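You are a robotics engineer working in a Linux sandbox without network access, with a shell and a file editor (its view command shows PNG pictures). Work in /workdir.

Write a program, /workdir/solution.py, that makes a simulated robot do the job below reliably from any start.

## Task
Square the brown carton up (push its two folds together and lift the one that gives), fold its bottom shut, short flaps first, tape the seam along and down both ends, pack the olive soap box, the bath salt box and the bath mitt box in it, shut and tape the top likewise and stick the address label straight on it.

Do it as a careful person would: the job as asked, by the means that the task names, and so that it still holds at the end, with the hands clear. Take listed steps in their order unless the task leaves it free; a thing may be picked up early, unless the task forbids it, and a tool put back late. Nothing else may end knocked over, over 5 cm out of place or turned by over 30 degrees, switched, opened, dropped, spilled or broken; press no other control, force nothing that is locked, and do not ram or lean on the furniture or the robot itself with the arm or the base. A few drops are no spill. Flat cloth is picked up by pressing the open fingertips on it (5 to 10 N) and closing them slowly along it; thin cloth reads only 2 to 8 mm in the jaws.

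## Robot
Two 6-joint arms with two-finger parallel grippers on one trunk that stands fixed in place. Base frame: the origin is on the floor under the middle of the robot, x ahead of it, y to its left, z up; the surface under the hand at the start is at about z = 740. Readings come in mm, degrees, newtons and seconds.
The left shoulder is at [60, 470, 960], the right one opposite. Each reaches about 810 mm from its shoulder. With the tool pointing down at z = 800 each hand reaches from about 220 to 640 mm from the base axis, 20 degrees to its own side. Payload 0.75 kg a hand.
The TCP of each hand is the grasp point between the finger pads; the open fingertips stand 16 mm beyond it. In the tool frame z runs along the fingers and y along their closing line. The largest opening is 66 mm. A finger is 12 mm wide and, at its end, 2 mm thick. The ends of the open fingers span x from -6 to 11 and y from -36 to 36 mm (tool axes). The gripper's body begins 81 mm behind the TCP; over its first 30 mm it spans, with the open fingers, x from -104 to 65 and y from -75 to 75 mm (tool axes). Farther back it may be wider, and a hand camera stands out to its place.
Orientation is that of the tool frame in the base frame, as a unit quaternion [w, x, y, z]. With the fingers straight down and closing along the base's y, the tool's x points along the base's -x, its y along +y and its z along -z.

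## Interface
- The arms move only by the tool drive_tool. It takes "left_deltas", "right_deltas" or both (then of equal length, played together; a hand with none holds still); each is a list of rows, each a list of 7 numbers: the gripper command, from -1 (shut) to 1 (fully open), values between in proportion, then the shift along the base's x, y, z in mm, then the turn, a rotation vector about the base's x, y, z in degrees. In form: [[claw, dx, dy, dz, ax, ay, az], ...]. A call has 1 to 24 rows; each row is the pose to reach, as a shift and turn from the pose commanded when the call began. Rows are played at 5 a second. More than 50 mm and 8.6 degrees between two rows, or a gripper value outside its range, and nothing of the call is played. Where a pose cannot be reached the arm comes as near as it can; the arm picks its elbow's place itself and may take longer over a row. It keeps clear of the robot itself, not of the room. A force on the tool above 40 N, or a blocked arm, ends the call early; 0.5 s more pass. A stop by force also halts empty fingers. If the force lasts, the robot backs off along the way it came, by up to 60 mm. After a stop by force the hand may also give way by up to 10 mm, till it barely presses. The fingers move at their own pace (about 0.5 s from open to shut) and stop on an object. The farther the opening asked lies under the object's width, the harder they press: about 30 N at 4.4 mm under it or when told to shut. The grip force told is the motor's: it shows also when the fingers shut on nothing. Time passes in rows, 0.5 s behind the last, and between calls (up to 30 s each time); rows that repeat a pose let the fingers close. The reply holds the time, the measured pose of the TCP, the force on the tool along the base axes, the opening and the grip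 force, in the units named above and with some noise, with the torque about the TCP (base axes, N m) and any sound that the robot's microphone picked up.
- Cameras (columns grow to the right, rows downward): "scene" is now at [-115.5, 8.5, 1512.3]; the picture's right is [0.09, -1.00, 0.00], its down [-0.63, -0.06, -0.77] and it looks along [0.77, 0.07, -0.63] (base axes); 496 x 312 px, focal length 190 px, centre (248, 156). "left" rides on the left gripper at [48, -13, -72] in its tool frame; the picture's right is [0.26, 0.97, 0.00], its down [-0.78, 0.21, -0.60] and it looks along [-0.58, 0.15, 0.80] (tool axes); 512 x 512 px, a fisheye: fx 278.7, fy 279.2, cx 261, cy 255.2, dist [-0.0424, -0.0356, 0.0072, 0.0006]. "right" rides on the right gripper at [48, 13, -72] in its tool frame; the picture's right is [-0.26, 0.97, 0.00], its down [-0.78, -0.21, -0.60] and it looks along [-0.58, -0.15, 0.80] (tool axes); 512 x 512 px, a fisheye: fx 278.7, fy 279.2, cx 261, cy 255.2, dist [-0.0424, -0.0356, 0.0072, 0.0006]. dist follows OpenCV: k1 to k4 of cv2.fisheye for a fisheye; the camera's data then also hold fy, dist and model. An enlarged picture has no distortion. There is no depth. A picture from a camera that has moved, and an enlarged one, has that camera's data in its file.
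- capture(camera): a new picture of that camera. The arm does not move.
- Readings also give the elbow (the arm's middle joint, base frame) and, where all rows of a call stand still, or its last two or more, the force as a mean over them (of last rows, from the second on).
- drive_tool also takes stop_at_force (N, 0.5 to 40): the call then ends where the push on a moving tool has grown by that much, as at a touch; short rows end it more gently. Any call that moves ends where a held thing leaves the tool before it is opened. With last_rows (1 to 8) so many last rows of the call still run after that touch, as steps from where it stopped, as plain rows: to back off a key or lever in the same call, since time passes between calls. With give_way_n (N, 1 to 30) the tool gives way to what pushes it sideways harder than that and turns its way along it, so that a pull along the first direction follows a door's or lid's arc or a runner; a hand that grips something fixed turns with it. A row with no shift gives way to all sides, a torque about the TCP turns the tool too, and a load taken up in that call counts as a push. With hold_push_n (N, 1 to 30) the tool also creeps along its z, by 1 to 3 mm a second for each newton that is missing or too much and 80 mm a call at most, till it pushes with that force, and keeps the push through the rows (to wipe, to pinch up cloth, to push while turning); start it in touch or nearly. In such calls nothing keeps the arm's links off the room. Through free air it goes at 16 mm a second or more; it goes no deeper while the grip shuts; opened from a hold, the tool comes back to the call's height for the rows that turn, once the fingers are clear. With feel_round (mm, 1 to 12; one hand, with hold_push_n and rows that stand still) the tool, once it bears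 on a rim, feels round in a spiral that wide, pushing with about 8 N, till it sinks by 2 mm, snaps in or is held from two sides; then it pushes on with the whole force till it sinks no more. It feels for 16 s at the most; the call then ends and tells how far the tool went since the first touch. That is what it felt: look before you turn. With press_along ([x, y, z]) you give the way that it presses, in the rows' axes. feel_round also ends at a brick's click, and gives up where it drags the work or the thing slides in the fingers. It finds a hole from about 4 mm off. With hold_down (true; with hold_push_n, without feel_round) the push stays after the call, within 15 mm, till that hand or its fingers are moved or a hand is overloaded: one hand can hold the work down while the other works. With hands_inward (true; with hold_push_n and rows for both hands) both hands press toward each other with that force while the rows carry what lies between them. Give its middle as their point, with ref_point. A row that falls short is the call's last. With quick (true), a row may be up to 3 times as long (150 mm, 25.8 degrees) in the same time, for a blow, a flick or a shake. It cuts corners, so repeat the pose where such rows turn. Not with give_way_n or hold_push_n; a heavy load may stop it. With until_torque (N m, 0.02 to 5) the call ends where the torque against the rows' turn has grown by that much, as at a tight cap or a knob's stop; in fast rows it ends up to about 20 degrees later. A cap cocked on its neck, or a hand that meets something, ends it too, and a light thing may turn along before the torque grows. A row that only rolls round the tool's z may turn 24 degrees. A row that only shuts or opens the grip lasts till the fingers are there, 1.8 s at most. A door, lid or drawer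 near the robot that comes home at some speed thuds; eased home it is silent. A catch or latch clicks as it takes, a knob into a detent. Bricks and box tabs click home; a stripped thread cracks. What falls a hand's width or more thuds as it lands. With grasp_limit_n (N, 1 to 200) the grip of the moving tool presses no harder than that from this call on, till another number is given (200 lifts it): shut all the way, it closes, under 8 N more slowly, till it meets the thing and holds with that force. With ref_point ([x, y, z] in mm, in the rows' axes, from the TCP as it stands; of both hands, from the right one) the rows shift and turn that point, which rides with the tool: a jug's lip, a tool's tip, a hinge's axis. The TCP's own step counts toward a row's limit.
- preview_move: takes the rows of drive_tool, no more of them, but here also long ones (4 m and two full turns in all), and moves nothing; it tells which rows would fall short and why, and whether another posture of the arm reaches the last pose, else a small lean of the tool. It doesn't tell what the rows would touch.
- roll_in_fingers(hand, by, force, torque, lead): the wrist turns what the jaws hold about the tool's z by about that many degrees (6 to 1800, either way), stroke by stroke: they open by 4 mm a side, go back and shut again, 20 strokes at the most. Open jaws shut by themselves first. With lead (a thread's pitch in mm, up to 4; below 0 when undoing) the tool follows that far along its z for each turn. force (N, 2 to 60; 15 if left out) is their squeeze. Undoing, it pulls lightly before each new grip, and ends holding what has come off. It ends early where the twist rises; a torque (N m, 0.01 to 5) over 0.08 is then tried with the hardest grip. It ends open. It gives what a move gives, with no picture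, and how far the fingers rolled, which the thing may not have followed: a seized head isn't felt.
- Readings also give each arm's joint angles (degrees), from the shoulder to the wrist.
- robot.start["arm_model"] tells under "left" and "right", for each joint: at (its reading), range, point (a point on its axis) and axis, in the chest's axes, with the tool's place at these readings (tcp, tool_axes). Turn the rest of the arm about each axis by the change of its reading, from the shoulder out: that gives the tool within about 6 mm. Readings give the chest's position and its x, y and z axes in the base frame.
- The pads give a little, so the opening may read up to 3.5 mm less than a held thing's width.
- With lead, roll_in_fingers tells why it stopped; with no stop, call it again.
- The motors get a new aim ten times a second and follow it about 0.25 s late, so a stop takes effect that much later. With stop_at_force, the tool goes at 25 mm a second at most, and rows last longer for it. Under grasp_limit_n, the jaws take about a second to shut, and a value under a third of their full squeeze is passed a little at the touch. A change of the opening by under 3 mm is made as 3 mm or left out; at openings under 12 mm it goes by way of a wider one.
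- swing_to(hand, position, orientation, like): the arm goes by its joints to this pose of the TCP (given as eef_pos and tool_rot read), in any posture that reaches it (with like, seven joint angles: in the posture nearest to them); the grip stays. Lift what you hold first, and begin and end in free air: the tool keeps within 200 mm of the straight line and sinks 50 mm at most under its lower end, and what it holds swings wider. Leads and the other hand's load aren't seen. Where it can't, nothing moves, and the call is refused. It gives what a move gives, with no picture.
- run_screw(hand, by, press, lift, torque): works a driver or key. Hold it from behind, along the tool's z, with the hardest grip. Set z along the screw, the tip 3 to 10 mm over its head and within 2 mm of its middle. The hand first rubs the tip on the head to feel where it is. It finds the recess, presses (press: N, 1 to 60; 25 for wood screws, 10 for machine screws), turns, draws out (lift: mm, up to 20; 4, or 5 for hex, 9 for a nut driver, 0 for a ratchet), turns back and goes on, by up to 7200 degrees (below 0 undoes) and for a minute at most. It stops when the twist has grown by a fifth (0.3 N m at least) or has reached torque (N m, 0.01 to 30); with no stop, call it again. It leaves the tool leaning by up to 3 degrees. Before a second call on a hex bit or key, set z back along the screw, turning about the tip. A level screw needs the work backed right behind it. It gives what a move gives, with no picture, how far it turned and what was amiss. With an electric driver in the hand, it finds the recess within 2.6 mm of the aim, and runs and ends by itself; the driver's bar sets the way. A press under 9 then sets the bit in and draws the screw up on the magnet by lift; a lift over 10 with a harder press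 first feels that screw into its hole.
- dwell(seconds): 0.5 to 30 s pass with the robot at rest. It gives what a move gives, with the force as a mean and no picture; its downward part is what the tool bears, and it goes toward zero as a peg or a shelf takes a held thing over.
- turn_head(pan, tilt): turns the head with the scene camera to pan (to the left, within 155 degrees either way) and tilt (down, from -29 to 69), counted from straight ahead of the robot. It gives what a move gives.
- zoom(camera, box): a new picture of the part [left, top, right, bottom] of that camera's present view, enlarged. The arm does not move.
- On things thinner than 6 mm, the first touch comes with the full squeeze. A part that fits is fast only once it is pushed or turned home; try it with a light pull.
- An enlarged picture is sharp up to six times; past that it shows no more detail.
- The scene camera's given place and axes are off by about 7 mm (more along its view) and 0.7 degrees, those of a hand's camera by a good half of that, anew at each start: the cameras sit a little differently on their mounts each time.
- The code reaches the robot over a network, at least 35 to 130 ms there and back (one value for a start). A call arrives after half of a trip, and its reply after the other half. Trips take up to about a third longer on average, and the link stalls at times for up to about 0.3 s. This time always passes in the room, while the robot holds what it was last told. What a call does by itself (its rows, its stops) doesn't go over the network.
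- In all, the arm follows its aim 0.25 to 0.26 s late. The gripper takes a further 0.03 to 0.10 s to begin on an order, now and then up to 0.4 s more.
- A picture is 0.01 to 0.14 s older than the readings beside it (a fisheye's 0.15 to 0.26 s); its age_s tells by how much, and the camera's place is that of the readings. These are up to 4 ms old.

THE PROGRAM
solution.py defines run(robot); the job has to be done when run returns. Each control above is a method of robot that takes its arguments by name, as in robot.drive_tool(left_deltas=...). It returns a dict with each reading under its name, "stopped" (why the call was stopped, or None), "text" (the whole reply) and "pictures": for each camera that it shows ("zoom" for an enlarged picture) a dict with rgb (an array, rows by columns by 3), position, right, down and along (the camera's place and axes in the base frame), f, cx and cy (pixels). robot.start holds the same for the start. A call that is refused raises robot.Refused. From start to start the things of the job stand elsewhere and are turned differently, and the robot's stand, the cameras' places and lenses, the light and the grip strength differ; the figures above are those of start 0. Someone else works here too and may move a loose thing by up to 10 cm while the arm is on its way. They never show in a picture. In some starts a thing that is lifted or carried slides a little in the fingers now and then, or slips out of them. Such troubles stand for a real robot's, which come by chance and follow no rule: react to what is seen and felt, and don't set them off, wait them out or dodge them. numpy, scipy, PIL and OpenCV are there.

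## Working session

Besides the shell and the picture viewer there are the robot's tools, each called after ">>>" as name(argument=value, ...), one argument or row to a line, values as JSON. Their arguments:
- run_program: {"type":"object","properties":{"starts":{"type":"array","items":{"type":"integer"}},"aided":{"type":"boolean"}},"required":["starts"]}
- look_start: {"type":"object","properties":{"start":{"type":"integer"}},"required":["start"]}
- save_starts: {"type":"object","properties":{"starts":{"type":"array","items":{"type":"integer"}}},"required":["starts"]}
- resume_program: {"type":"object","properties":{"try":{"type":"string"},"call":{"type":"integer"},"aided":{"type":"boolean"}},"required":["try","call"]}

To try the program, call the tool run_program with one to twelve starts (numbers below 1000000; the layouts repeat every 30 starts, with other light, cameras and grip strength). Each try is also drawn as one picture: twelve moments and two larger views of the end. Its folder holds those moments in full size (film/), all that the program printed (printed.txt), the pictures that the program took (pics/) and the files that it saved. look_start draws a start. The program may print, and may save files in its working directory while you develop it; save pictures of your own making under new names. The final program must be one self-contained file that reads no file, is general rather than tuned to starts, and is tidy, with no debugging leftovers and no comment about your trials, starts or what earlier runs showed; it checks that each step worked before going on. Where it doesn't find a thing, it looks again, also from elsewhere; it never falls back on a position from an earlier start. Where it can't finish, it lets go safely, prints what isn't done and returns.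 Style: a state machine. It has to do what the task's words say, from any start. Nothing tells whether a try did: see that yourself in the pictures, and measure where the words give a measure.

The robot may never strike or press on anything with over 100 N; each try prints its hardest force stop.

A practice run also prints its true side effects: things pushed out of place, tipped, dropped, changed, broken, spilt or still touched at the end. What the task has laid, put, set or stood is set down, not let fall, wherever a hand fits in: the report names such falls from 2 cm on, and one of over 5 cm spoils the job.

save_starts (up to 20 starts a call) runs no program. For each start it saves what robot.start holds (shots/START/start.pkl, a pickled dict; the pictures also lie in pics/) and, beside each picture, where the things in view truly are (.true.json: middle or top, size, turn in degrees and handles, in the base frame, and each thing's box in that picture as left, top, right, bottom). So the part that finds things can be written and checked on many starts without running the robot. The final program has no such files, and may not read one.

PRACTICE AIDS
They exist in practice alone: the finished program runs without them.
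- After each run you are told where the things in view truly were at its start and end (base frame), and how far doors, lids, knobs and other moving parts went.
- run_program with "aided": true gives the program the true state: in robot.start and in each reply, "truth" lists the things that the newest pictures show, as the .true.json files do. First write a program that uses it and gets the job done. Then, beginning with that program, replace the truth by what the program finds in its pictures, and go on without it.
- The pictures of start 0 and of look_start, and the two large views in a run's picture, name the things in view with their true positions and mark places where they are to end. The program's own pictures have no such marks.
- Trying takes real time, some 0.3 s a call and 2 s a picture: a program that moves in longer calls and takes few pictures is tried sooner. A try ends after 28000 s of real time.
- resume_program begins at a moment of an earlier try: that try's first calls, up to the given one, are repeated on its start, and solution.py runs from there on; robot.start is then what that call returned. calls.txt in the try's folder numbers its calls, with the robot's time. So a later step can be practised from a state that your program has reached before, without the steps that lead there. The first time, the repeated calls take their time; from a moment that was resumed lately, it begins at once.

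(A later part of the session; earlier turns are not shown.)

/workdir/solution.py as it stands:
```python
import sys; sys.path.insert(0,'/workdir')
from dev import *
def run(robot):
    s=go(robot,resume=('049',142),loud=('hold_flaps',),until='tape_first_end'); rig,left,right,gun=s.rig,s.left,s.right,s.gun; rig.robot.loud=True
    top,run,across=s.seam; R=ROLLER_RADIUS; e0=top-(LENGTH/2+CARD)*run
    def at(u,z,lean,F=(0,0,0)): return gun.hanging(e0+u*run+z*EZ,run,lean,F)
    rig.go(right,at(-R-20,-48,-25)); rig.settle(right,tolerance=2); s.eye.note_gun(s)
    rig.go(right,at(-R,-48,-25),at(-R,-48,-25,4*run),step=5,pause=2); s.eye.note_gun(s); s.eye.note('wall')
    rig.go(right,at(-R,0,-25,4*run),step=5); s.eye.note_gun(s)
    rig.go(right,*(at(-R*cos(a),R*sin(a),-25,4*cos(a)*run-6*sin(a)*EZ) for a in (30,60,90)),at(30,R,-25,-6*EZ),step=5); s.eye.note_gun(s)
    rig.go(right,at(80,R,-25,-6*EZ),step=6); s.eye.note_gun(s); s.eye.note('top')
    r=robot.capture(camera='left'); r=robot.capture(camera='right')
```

View /workdir/v/a.png

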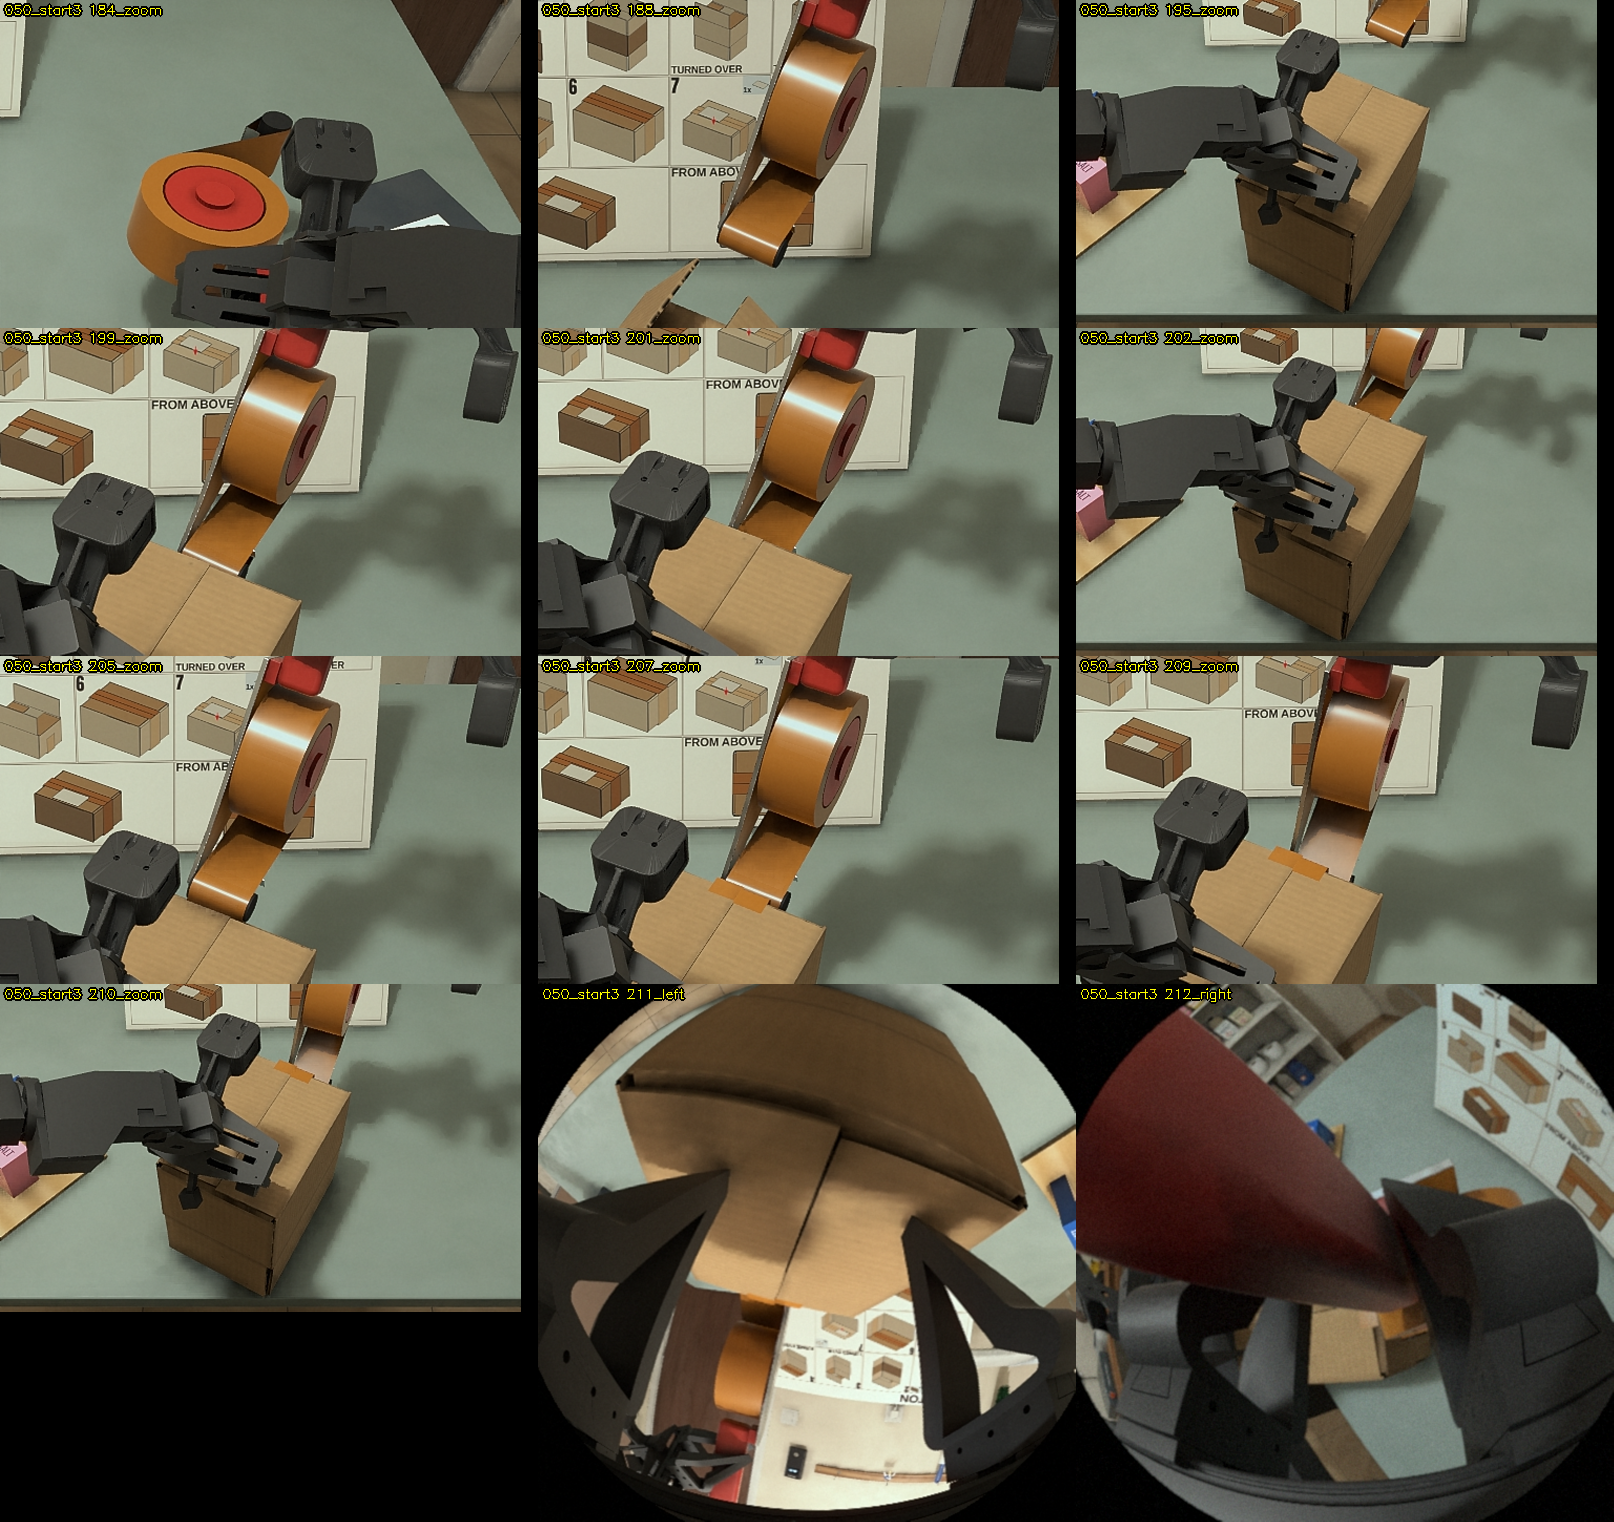

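```bash
cd /workdir; wc -l src/*.py dev.py solution.py
```

```text
  374 src/a_base.py
   68 src/b_model.py
  383 src/c_job.py
  120 dev.py
   12 solution.py
  957 total
```

```bash
cd /workdir; cat src/a_base.py
```

```text
"""Squares a flat carton, tapes its bottom, packs three boxes, tapes its top and labels it.

Millimetres, degrees and newtons throughout, in the robot's base frame.
"""
import math
from dataclasses import dataclass, field, replace

import cv2
import numpy as np
from scipy.optimize import least_squares
from scipy.spatial.transform import Rotation

# ---------------------------------------------------------------- geometry

EX, EY, EZ = np.eye(3)
LEFT, RIGHT = "left", "right"


class Trouble(Exception):
    """A step cannot be done as things stand."""


def vec(*values):
    return np.array(values, float)


def norm(v):
    return float(np.linalg.norm(v))


def unit(v):
    return np.asarray(v, float) / norm(v)


def sin(angle):
    return math.sin(math.radians(angle))


def cos(angle):
    return math.cos(math.radians(angle))


def heading(angle):
    return vec(cos(angle), sin(angle), 0)


def bearing(v):
    return math.degrees(math.atan2(v[1], v[0]))


def wrap(angle, period=360.0):
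    return (angle + period / 2) % period - period / 2


def turn_by(rotvec):
    return Rotation.from_rotvec(rotvec, degrees=True).as_matrix()


def turn(axis, angle):
    return turn_by(unit(axis) * angle)


def turn_between(start, end):
    return Rotation.from_matrix(end @ start.T).as_rotvec(degrees=True)


def tool(azimuth, tilt, roll=0.0):
    """Fingers down, their tips swung out by tilt toward azimuth, rolled about themselves."""
    return turn(EZ, azimuth) @ turn(EY, 180 - tilt) @ turn(EZ, roll)


def tool_along(fingers, closing):
    z = unit(fingers)
    y = unit(closing - z * (z @ closing))
    return np.column_stack([np.cross(y, z), y, z])


def tool_leaning(direction, lean, sideways=0.0, closing=None):
    """Fingers down, their tips swung by lean along direction and by sideways to the left of it."""
    left = np.cross(EZ, direction)
    fingers = (sin(lean) * direction - cos(lean) * EZ) * cos(sideways) + sin(sideways) * left
    return tool_along(fingers, direction * cos(lean) + EZ * sin(lean) if closing is None else closing)


def rolled(rot, angle):
    return rot @ turn(EZ, angle)


def wrench(force, lever=(0, 0, 0)):
    return np.concatenate([force, np.cross(lever, force)])


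# ---------------------------------------------------------------- arms

TABLE = 740.0
TIP = 16.0
OPENING = 66.0
SHUT, OPEN = -1.0, 1.0
UPPER_ARM, FOREARM, HAND, ELBOW_OFFSET = 305.9, 300.0, 199.7, 11.31
JOINT_LOW, JOINT_HIGH = vec(-175, -102, 14, -172, -103, -172), vec(175, 69, 176, 172, 124, 172)
JOINT_STIFFNESS = vec(55, 265, 227, 25, 110, 10) * math.radians(1) * 1000
NO_LOAD = np.zeros(6)
TRUNK_EDGE_X, TRUNK_EDGE_Z = 167.0, 825.0
HAND_BALLS = np.array([(0, 40, -72, 55), (0, -40, -72, 55), (-91, 0, -108, 39), (0, 0, -152, 58), (0, 0, -195, 44)])


def hand_balls(aim):
    return aim.pos + HAND_BALLS[:, :3] @ aim.rot.T


def trunk_gap(aim):
    beyond = np.maximum(hand_balls(aim)[:, [0, 2]] - (TRUNK_EDGE_X, TRUNK_EDGE_Z), 0)
    return np.min(np.hypot(*beyond.T) - HAND_BALLS[:, 3])


def hand_gap(one, other):
    distances = np.linalg.norm(hand_balls(one)[:, None] - hand_balls(other), axis=2)
    return np.min(distances - HAND_BALLS[:, 3:] - HAND_BALLS[:, 3])


def jaws(width):
    return float(np.clip(2 * width / OPENING - 1, SHUT, OPEN))


@dataclass
class Aim:
    """A waypoint: TCP pose, grip and the wrench that the hand exerts. None keeps the last value."""
    pos: np.ndarray = None
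    rot: np.ndarray = None
    grip: float = None
    load: np.ndarray = None

    def after(self, last):
        pairs = zip(vars(self).values(), vars(last).values())
        return Aim(*(old if new is None else new for new, old in pairs))

    def toward(self, other, share):
        return Aim(self.pos + share * (other.pos - self.pos),
                   turn_by(share * turn_between(self.rot, other.rot)) @ self.rot,
                   other.grip, self.load + share * (other.load - self.load))


def tip_at(point, rot, force=(0, 0, 0), grip=None):
    """Aim that puts the fingertips at point, where they exert force."""
    lever = TIP * rot[:, 2]
    return Aim(point - lever, rot, grip, wrench(np.asarray(force, float), lever))


class Arm:
    """Kinematics of one arm, and the commands that make up for its sag, friction and softness."""

    def __init__(self, side):
        self.side = side
        self.sign = 1 if side == RIGHT else -1
        self.shoulder = vec(60, -470 * self.sign, 960)
        self.pos = self.rot = self.joints = self.width = None
        self.aim = self.planned = self.sent = None
        self.drag, self.trim = np.zeros(6), np.zeros(6)

    def read(self, reply):
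        w, x, y, z = reply[self.side + "_tool_rot"]
        self.pos = np.array(reply[self.side + "_eef_pos"], float)
        self.rot = Rotation.from_quat([x, y, z, w]).as_matrix()
        self.joints = np.delete(np.array(reply[self.side + "_joint angles"], float), 2)
        self.width = reply[self.side + "_width"]

    def adopt_reading(self, grip):
        self.aim = Aim(self.pos, self.rot, grip, NO_LOAD)
        self.planned = self.joints
        self.sent = (self.pos, self.rot)

    @property
    def tip(self):
        return self.pos + TIP * self.rot[:, 2]

    @property
    def lag(self):
        return self.aim.pos - self.pos

    def chain(self, q):
        """TCP position and rotation, and each joint's axis and a point on it."""
        base = turn(EZ, self.sign * q[0])
        out, across = base[:, 0], base[:, 1]
        rise, pitch = 90 - ELBOW_OFFSET - q[1], 90 - q[1] - q[2]
        elbow = self.shoulder + UPPER_ARM * (out * cos(rise) + EZ * sin(rise))
        forearm = base @ turn(EY, -pitch) @ turn(EX, self.sign * q[3])
        wrist = elbow + FOREARM * forearm[:, 0]
        rot = forearm @ turn(EY, q[4] + 90) @ turn(EZ, self.sign * q[5])
        axes = np.array([self.sign * EZ, across, across, self.sign * forearm[:, 0], forearm[:, 1],
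                         self.sign * rot[:, 2]])
        points = np.array([self.shoulder, self.shoulder, elbow, wrist, wrist, wrist])
        return wrist + HAND * rot[:, 2], rot, axes, points

    def solve(self, pos, rot, near=None):
        """Joint angles for a pose, or None; the wrist is bent down, or as it is in near."""
        reach = pos - HAND * rot[:, 2] - self.shoulder
        span = norm(reach)
        if not 60 < span < UPPER_ARM + FOREARM - 1:
            return None
        lift = math.acos((UPPER_ARM ** 2 + span ** 2 - FOREARM ** 2) / (2 * UPPER_ARM * span))
        bend = math.acos((UPPER_ARM ** 2 + FOREARM ** 2 - span ** 2) / (2 * UPPER_ARM * FOREARM))
        rise = math.degrees(math.asin(reach[2] / span) + lift)
        pitch = rise - 180 + math.degrees(bend)
        local = (turn(EZ, bearing(reach)) @ turn(EY, -pitch)).T @ rot
        options = []
        for side in (1, -1):
            flex = side * math.degrees(math.acos(np.clip(local[0, 2], -1, 1)))
            twist = math.degrees(math.atan2(side * local[1, 2], -side * local[2, 2]))
            roll = bearing(((turn(EX, twist) @ turn(EY, flex + 90)).T @ local)[:, 0])
            options.append(vec(self.sign * bearing(reach), 90 - ELBOW_OFFSET - rise,
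                               rise + ELBOW_OFFSET - pitch, self.sign * twist, flex, self.sign * roll))
        q = options[0] if near is None else min(options, key=lambda o: abs(wrap(o[3] - near[3])))
        return q if np.all((JOINT_LOW < q) & (q < JOINT_HIGH)) else None

    def reaches(self, aims, near=None):
        last = self.aim
        for aim in aims:
            last = aim.after(last)
            q = self.solve(last.pos, last.rot, near)
            if q is None or q[2] < 34 or abs(q[4]) < 8 or trunk_gap(last) < 8:
                return False
            if near is not None and np.abs(q - near).max() > 120:
                return False
            near = q
        return True

    def yielding(self, q, load):
        """How far the joints give under a load."""
        pos, _, axes, points = self.chain(q)
        return (np.cross(axes, pos - points) @ load[:3] + axes @ load[3:]) / JOINT_STIFFNESS

    def sag_and_friction(self, q):
        _, rot, axes, _ = self.chain(q)
        z, x = axes @ np.cross(EZ, rot[:, 2]), axes @ np.cross(EZ, rot[:, 0])
        upper, fore = sin(q[1] + ELBOW_OFFSET), sin(q[1] + q[2])
        sag = vec(0, 0.948 * upper + 0.78 * fore + 0.132 * z[2] - 0.168, 0.228 * fore + 0.138 * z[2] + 0.168,
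                  0.468 * z[3] - 0.048 * x[3] - 0.03, 0.14 * z[4] - 0.077 * x[4] - 0.017, -0.17 * x[5] - 0.02)
        friction = vec(0.13, 0.216 + 0.519 * abs(sag[1]), 0.42, 0.15 + 0.19 * abs(sag[3]), 0.23, 0.14)
        return sag, 0.9 * friction

    def advance(self, aim, q=None):
        """Take aim as the next one, and return the pose to command for it."""
        q = self.solve(aim.pos, aim.rot, self.planned) if q is None else q
        if q is None:
            raise Trouble(f"the {self.side} arm cannot reach {np.round(aim.pos)}")
        loaded = q + self.yielding(q, aim.load)
        travel = loaded - self.planned - self.yielding(self.planned, self.aim.load)
        self.drag = np.clip(self.drag + travel / 0.08, -1, 1)
        self.aim, self.planned = aim, q
        sag, friction = self.sag_and_friction(q)
        return self.chain(loaded - sag + friction * self.drag + self.trim)[:2]

    def correct(self):
        """Learn from where the joints have come to rest."""
        q = self.solve(self.pos, self.rot, self.planned)
        error = self.planned - (self.joints if q is None else q)
        for j in np.flatnonzero(np.abs(error) > 0.05):
            if error[j] * self.drag[j] > 0 and abs(self.drag[j]) > 0.5:
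                self.trim[j] += np.clip(error[j], -1.5, 1.5)
            else:
                self.drag[j] = 0.8 * np.sign(error[j])


class Rig:
    """Both arms of the robot."""

    ROWS = 24

    def __init__(self, robot):
        self.robot = robot
        self.left, self.right = Arm(LEFT), Arm(RIGHT)
        self.read(robot.start)
        for arm in self.arms:
            arm.adopt_reading(jaws(arm.width))

    @property
    def arms(self):
        return self.left, self.right

    def read(self, reply):
        for arm in self.arms:
            arm.read(reply)
        return reply

    def wait(self, seconds):
        parts = math.ceil(seconds / 30)
        for _ in range(parts):
            self.read(self.robot.dwell(seconds=seconds / parts))

    def swing(self, arm, aim, near=None):
        """Through free air, by the joints."""
        aim = replace(aim.after(arm.aim), grip=arm.aim.grip)
        q = arm.solve(aim.pos, aim.rot, near)
        if q is None:
            raise Trouble(f"the {arm.side} arm cannot reach {np.round(aim.pos)}")
        arm.trim = np.zeros(6)
        arm.sent = pos, rot = arm.advance(aim, q)
        x, y, z, w = Rotation.from_matrix(rot).as_quat().tolist()
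        reply = self.read(self.robot.swing_to(hand=arm.side, position=pos.tolist(), orientation=[w, x, y, z],
                                              like=np.insert(q, 2, 0).tolist()))
        self.check(reply, [arm])

    def move(self, routes, step=28.0, swivel=6.0, pause=0, **options):
        """Drive the arms along their waypoints together, in rows of at most step and swivel."""
        routes = {arm: route if isinstance(route, list) else [route] for arm, route in routes.items()}
        rows = {arm: [] for arm in routes}
        for i in range(max(map(len, routes.values()))):
            legs = {arm: (arm.aim, route[min(i, len(route) - 1)].after(arm.aim)) for arm, route in routes.items()}
            count = max(max(norm(b.pos - a.pos) / step, norm(turn_between(a.rot, b.rot)) / swivel,
                            norm(b.load[:3] - a.load[:3]) / 4, 1) for a, b in legs.values())
            count = math.ceil(count - 1e-6)
            for arm, (a, b) in legs.items():
                for j in range(count):
                    rows[arm].append((*arm.advance(a.toward(b, (j + 1) / count)), b.grip))
        self.play({arm: poses + poses[-1:] * pause for arm, poses in rows.items()}, options)

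    def glide(self, arm, aim, near=None, step=24.0, swivel=6.0):
        """Gently by the joints, also from one bend of the wrist to the other."""
        first, last, start = arm.aim, aim.after(arm.aim), arm.planned
        end = arm.solve(last.pos, last.rot, near)
        if end is None:
            raise Trouble(f"the {arm.side} arm cannot reach {np.round(last.pos)}")
        fine = [arm.chain(start + share * (end - start)) for share in np.linspace(0, 1, 21)]
        pace = max(max(norm(b[0] - a[0]) / step, norm(turn_between(a[1], b[1])) / swivel)
                   for a, b in zip(fine, fine[1:]))
        count = math.ceil(max(20 * pace, np.abs(end - start).max() / 8, 1))
        rows = []
        for share in np.linspace(0, 1, count + 1)[1:]:
            q = start + share * (end - start)
            rows.append((*arm.advance(Aim(*arm.chain(q)[:2], last.grip, first.toward(last, share).load), q), last.grip))
        self.play({arm: rows}, {})

    def play(self, rows, options):
        for first in range(0, len(next(iter(rows.values()))), self.ROWS):
            deltas = {}
            for arm, poses in rows.items():
                part = poses[first:first + self.ROWS]
                deltas[arm.side + "_deltas"] = [
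                    [float(grip), *(pos - arm.sent[0]).tolist(), *turn_between(arm.sent[1], rot).tolist()]
                    for pos, rot, grip in part]
                arm.sent = part[-1][:2]
            self.check(self.read(self.robot.drive_tool(**deltas, **options)), rows)

    def check(self, reply, arms):
        if reply["stopped"] or "out of reach" in reply["text"]:
            for arm in arms:
                arm.adopt_reading(arm.aim.grip)
            raise Trouble(f"a move was stopped ({reply['stopped'] or 'out of reach'})")

    def go(self, arm, *route, **options):
        self.move({arm: list(route)}, **options)

    def shift(self, arm, offset, **options):
        self.go(arm, Aim(arm.aim.pos + offset), **options)

    def grip(self, arm, grip, **options):
        self.go(arm, Aim(grip=grip), pause=4, **options)

    def settle(self, *arms, tolerance=1.0):
        for _ in range(4):
            astray = [arm for arm in arms if norm(arm.lag) > tolerance]
            if not astray:
                return
            for arm in astray:
                arm.correct()
            self.move({arm: Aim() for arm in astray})

    def press(self, arm, force):
        """Push with the fingertips from where they are."""
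        self.go(arm, tip_at(arm.pos + TIP * arm.aim.rot[:, 2], arm.aim.rot, force))

    def relax(self, *arms):
        self.move({arm: Aim(load=NO_LOAD) for arm in arms})
```

```bash
cd /workdir; cat src/b_model.py; cat dev.py; cat solution.py
```

```text
# ---------------------------------------------------------------- the things

LENGTH, WIDTH, HEIGHT, FLAP, CARD = 200.0, 140.0, 96.0, 70.0, 3.5
FRONT, RIGHT_WALL, BACK, LEFT_WALL = range(4)
BOTTOM, TOP = -1, 1
BACK_BOTTOM = (BACK, BOTTOM)
WORK_HEADING = 150.0


@dataclass
class Carton:
    """Origin: middle of the front wall's inner face. Axes: along it, bottom to top, and inward."""
    origin: np.ndarray
    axes: np.ndarray
    shear: float = 2.0
    flaps: dict = field(default_factory=lambda: {(w, e): 0.0 for w in range(4) for e in (BOTTOM, TOP)})

    def point(self, u, v, w):
        return self.origin + self.axes @ vec(u, v, w)

    @property
    def middle(self):
        return self.point(WIDTH / 2 * cos(self.shear), 0, WIDTH / 2 * sin(self.shear))

    def wall_frame(self, wall):
        """Middle of a wall's inner face, the vector along it and its outward normal."""
        long, short = self.axes @ vec(LENGTH, 0, 0), self.axes @ vec(cos(self.shear), 0, sin(self.shear)) * WIDTH
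        along, across = ((long, -short), (short, long), (-long, short), (-short, -long))[wall]
        return self.middle + across / 2, along, np.cross(self.axes[:, 1], unit(along))

    def flap_frame(self, flap):
        """Middle of a flap's hinge, the vector along it, the way to its free edge and its outward normal."""
        middle, along, normal = self.wall_frame(flap[0])
        axial, angle = flap[1] * self.axes[:, 1], self.flaps[flap]
        return (middle + axial * (HEIGHT / 2 - flap[0] % 2 * CARD), along, axial * cos(angle) - normal * sin(angle),
                normal * cos(angle) + axial * sin(angle))

    def standing(self, spot, direction, bottom_up):
        u, v = -heading(direction), -EZ if bottom_up else EZ
        moved = replace(self, origin=np.zeros(3), axes=np.column_stack([u, v, np.cross(u, v)]))
        height = HEIGHT / 2 + (FLAP if bottom_up else 2 * CARD)
        return replace(moved, origin=vec(spot[0], spot[1], TABLE + height) - moved.middle)



GUN_WEIGHT, ROLLER_RADIUS, GUN_TILT = 5.0, 12.5, 33.0
ROLLER, GUN_MASS_CENTRE, GUN_GRASP = vec(137, -51, 0), vec(15, -5, 0), vec(-54, -18, -21)


@dataclass
class Gun:
    """Axes: from handle to nose, from roller to blade, and upward as it lies. Once held, also the tool's pose in these."""
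    origin: np.ndarray
    axes: np.ndarray
    hand_pos: np.ndarray = None
    hand_rot: np.ndarray = None

    def aim(self, roller, axes, force=(0, 0, 0), borne=1.0):
        """Aim that carries the gun with its roller at a point, where it exerts force."""
        lever = axes @ (ROLLER - self.hand_pos)
        load = wrench(borne * GUN_WEIGHT * EZ, axes @ (GUN_MASS_CENTRE - self.hand_pos)) + wrench(np.asarray(force, float), lever)
        return Aim(roller - lever, axes @ self.hand_rot, SHUT, load)

    def hanging(self, roller, run, lean, force=(0, 0, 0)):
        """The same with the nose down and the handle leaning ahead along run."""
        nose, up = -sin(lean) * run - cos(lean) * EZ, np.cross(EZ, run)
        return self.aim(roller, np.column_stack([nose, np.cross(up, nose), up]), force)
"""dev harness: builds the program from src/, logs, saves the job at each state, resumes"""
import sys,os,glob,pickle,types,builtins,traceback,re
import numpy as np
np.set_printoptions(precision=1,suppress=True,linewidth=200)
def source(): return ''.join(open(f).read() for f in sorted(glob.glob('/workdir/src/[a-z]_*.py')))
M=types.ModuleType('prog'); sys.modules['prog']=M
open('/tmp/prog.py','w').write(source()); exec(compile(source(),'/tmp/prog.py','exec'),M.__dict__)
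from prog import *
def log(*a):
    with open('log.txt','a') as f: builtins.print(*a,file=f)
M.print=log
def ii(v): return '('+','.join(str(int(round(x))) for x in v)+')'
class Tap:
    live=None
    def __init__(s,robot): Tap.live=robot; s.n=0; s.truth={}; s.loud=False; s.rig=None; s.note(robot.start)
    @property
    def start(s): return Tap.live.start
    @property
    def Refused(s): return Tap.live.Refused
    def note(s,r):
        for t in r.get('truth') or []: s.truth[t['name']]=dict(t,call=s.n)
    def __getattr__(s,name):
        if name.startswith('__'): raise AttributeError(name)
        def f(**k):
            r=getattr(Tap.live,name)(**k); s.n+=1; s.note(r); s.last=r if 'left_eef_pos' in r else None
            x=' | '.join(l[:200] for l in r['text'].split('\n') if l and not l.startswith(('stops so far','time_s','left_','right_','chest','head pan','left joints allow','right joints allow')))
            if name in('drive_tool','swing_to','dwell') and (s.loud or x):
                o=f'[{s.n}] {name[:5]}'
                for a in s.rig.arms:
                    if a.side+'_deltas' in k or k.get('hand')==a.side:
                        p=np.array(r[a.side+'_eef_pos']); o+=f" {a.side[0].upper()} p{ii(p)} e{np.round(p-a.aim.pos,1)} F{ii(r[a.side+'_force'])} w{r[a.side+'_width']:.1f}"
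                log(o,x)
            return r
        return f
NAMES={FRONT:'front',RIGHT_WALL:'right',BACK:'back',LEFT_WALL:'left'}
def true_carton(tap,prior):
    T={k[13:]:t for k,t in tap.truth.items() if k.startswith('brown carton') and t['call']==tap.n}
    c=replace(prior,flaps=dict(prior.flaps))
    for w in ('left wall','right wall'):
        if w in T: c.shear=T[w]['now']
    if 'back wall' in T: c.shear=180-T['back wall']['now']
    obs=[]
    for w,n in NAMES.items():
        k=n+' wall' if w else ''
        if k in T: obs.append((w,None,np.array(T[k]['centre'],float)))
        for e,m in ((BOTTOM,'bottom'),(TOP,'top')):
            t=T.get(f'{n} {m} flap')
            if t: c.flaps[w,e]=t['now']; obs.append((w,e,np.array(t['centre'],float)))
    def mk(x): return replace(c,origin=prior.origin+x[:3],axes=turn_by(x[3:])@prior.axes)
    def res(x):
        d=mk(x); o=[x*1e-3]
        for w,e,p in obs:
            if e is None: m,a,n=d.wall_frame(w); o.append(m+n*CARD/2-p)
            else: h,a,out,n=d.flap_frame((w,e)); o.append(h+out*FLAP/2+n*CARD/2-p)
        return np.concatenate(o)
    r=least_squares(res,np.zeros(6),loss='soft_l1',f_scale=1.5); d=mk(r.x); d.err=np.abs(r.fun).max(); d.seen=len(obs); return d
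def show(c): return f"mid{ii(c.middle)} u{bearing(c.axes[:,0]):.0f} uz={np.degrees(np.arcsin(c.axes[2,0])):.0f} vz={np.degrees(np.arcsin(np.clip(c.axes[2,1],-1,1))):.0f} th={c.shear:.0f} B{ii([c.flaps[w,BOTTOM] for w in range(4)])} T{ii([c.flaps[w,TOP] for w in range(4)])}"
def proj(p,X):
    d=np.asarray(X,float)-p['position']; x,y,z=d@p['right'],d@p['down'],d@p['along']
    return np.stack([p['cx']+p['f']*x/z,p['cy']+p['f']*y/z],-1)
class TrueEye:
    def __init__(s,tap): s.tap=tap; s.last=None
    def survey(s):
        s.tap.turn_head(pan=0,tilt=50); s.cam={k:v for k,v in s.tap.capture(camera='scene')['pictures']['scene'].items() if k!='rgb'}
    def zoom(s,X,half=250):
        c=proj(s.cam,X); h=half*s.cam['f']/((np.asarray(X)-s.cam['position'])@s.cam['along']); v=h*312/496
        c=np.clip(c,[h,v],[496-h,312-v])
        return s.tap.zoom(camera='scene',box=[int(c[0]-h),int(c[1]-v),int(c[0]+h),int(c[1]+v)])['pictures']['zoom']
    def flat_carton(s):
        T=s.tap.truth; yaw=T['brown carton inside']['yaw']
        c=vec(*T['brown carton']['centre']) if 'brown carton' in T else vec(*T['brown carton back wall']['centre'])-140*heading(yaw)
        s.last=Carton(vec(*c[:2],TABLE+CARD),turn(EZ,yaw)); return s.last
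    def carton(s,prior,tag='look'):
        s.zoom(prior.middle,300); c=true_carton(s.tap,prior)
        for off,half in ((40*EZ,130),(60*EZ+60*EY,70),(60*EZ-60*EY,70)):
            if c.seen<3: s.zoom(prior.middle+off,half); d=true_carton(s.tap,c); c=d if d.seen>2 else c
        if 1: log(f'  {tag}[{s.tap.n}]',show(c),f'err {c.err:.0f} n{c.seen}')
        if tag=='look':
            k=int(np.argmax(np.abs(prior.axes[2]))); up=np.sign(prior.axes[2,k])*EZ
            ax=np.cross(c.axes[:,k],up); m=c.middle
            if norm(ax)>1e-9: c.axes=turn(ax,np.degrees(np.arcsin(min(1,norm(ax)))))@c.axes
            c.origin=c.origin+m-c.middle; c.origin[2]=prior.origin[2]; s.last=c
        return c
    def note(s,tag): s.carton(s.last,tag)
    def gun(s):
        t=s.tap.truth['red tape gun']; return Gun(vec(*t['centre']),turn(EZ,t['yaw']))
    def note_gun(s,job,half=200):
        g,a=job.gun,job.right; G=a.rot@g.hand_rot.T; o=a.pos-G@g.hand_pos
        s.zoom(o+G@vec(80,-30,0),half); t=s.tap.truth['red tape gun']
        log(f"  gun[{s.tap.n}] true-believed in gun axes{ii(G.T@(vec(*t['centre'])-o))} yaw {t['yaw']} tilt {t.get('tilt')} w{a.width:.1f} q{ii(a.joints)}",[k for k,t in s.tap.truth.items() if 'tape' in k and 'gun' not in k and t['call']==s.tap.n])
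    def lane(s):
        T=s.tap.truth; g=T['red tape gun']; gy=(vec(*g['centre'])+turn(EZ,g['yaw'])@vec(32,8,0))[1]+53
        def edge(t):
            k=np.linspace(-.5,.5,9); P=np.array([vec(*t['centre'])+i*t['size'][0]*heading(t['yaw'])+j*t['size'][1]*heading(t['yaw']+90) for i in k for j in k])
            P=P[(P[:,0]>335)&(P[:,0]<595)]; return P[:,1].min() if len(P) else 999
        by=min(edge(t) for k,t in T.items() if k.endswith(' box'))
        return gy,edge(T['gift board']) if 'gift board' in T else by-25,by
    def flat_place(s):
        gy,bd,by=s.lane(); y=min(gy+50+240,bd-12-100); y=max(y,(gy+bd)/2+70 if bd-gy<400 else y)
        return Carton(vec(465,y,TABLE+CARD),turn(EZ,-90))
    def squaring_place(s):
        gy,bd,by=s.lane(); y=np.clip(0,gy+215,by-232) if by-gy>447 else by-232
        return vec(465,y,TABLE+CARD)
    def work_spot(s): return vec(385,max(-20,s.lane()[0]+135),TABLE)
def go(robot,resume=None,until=None,loud=(),first=None,eye=TrueEye):
    """resume=(run prefix,call); stops before state until"""
    if resume:
        Tap.live=robot; saves=pickle.load(open(glob.glob(f'/workdir/runs/{resume[0]}*/state.pkl')[0],'rb'))
        saves={k:v for k,v in saves.items() if k<=resume[1]}; job=pickle.loads(saves[resume[1]]); tap=job.rig.robot
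        if first: job.state=first
    else:
        saves={}; tap=Tap(robot); job=Job(tap,eye(tap) if eye else None); tap.rig=job.rig
    try:
        while True:
            saves[tap.n]=pickle.dumps(job); pickle.dump(saves,open('state.pkl','wb')); log(f'== {job.state} @{tap.n}')
            if job.state is None or job.state==until: break
            tap.loud=job.state in loud or loud=='all'; job.step()
    except Exception as e:
        log('!!',repr(e),[f'{f.name}:{f.lineno}' for f in traceback.extract_tb(e.__traceback__)][2:])
    return job
import sys; sys.path.insert(0,'/workdir')
from dev import *
def run(robot):
    s=go(robot,resume=('049',142),loud=('hold_flaps',),until='tape_first_end'); rig,left,right,gun=s.rig,s.left,s.right,s.gun; rig.robot.loud=True
    top,run,across=s.seam; R=ROLLER_RADIUS; e0=top-(LENGTH/2+CARD)*run
    def at(u,z,lean,F=(0,0,0)): return gun.hanging(e0+u*run+z*EZ,run,lean,F)
    rig.go(right,at(-R-20,-48,-25)); rig.settle(right,tolerance=2); s.eye.note_gun(s)
    rig.go(right,at(-R,-48,-25),at(-R,-48,-25,4*run),step=5,pause=2); s.eye.note_gun(s); s.eye.note('wall')
    rig.go(right,at(-R,0,-25,4*run),step=5); s.eye.note_gun(s)
    rig.go(right,*(at(-R*cos(a),R*sin(a),-25,4*cos(a)*run-6*sin(a)*EZ) for a in (30,60,90)),at(30,R,-25,-6*EZ),step=5); s.eye.note_gun(s)
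    rig.go(right,at(80,R,-25,-6*EZ),step=6); s.eye.note_gun(s); s.eye.note('top')
    r=robot.capture(camera='left'); r=robot.capture(camera='right')
```

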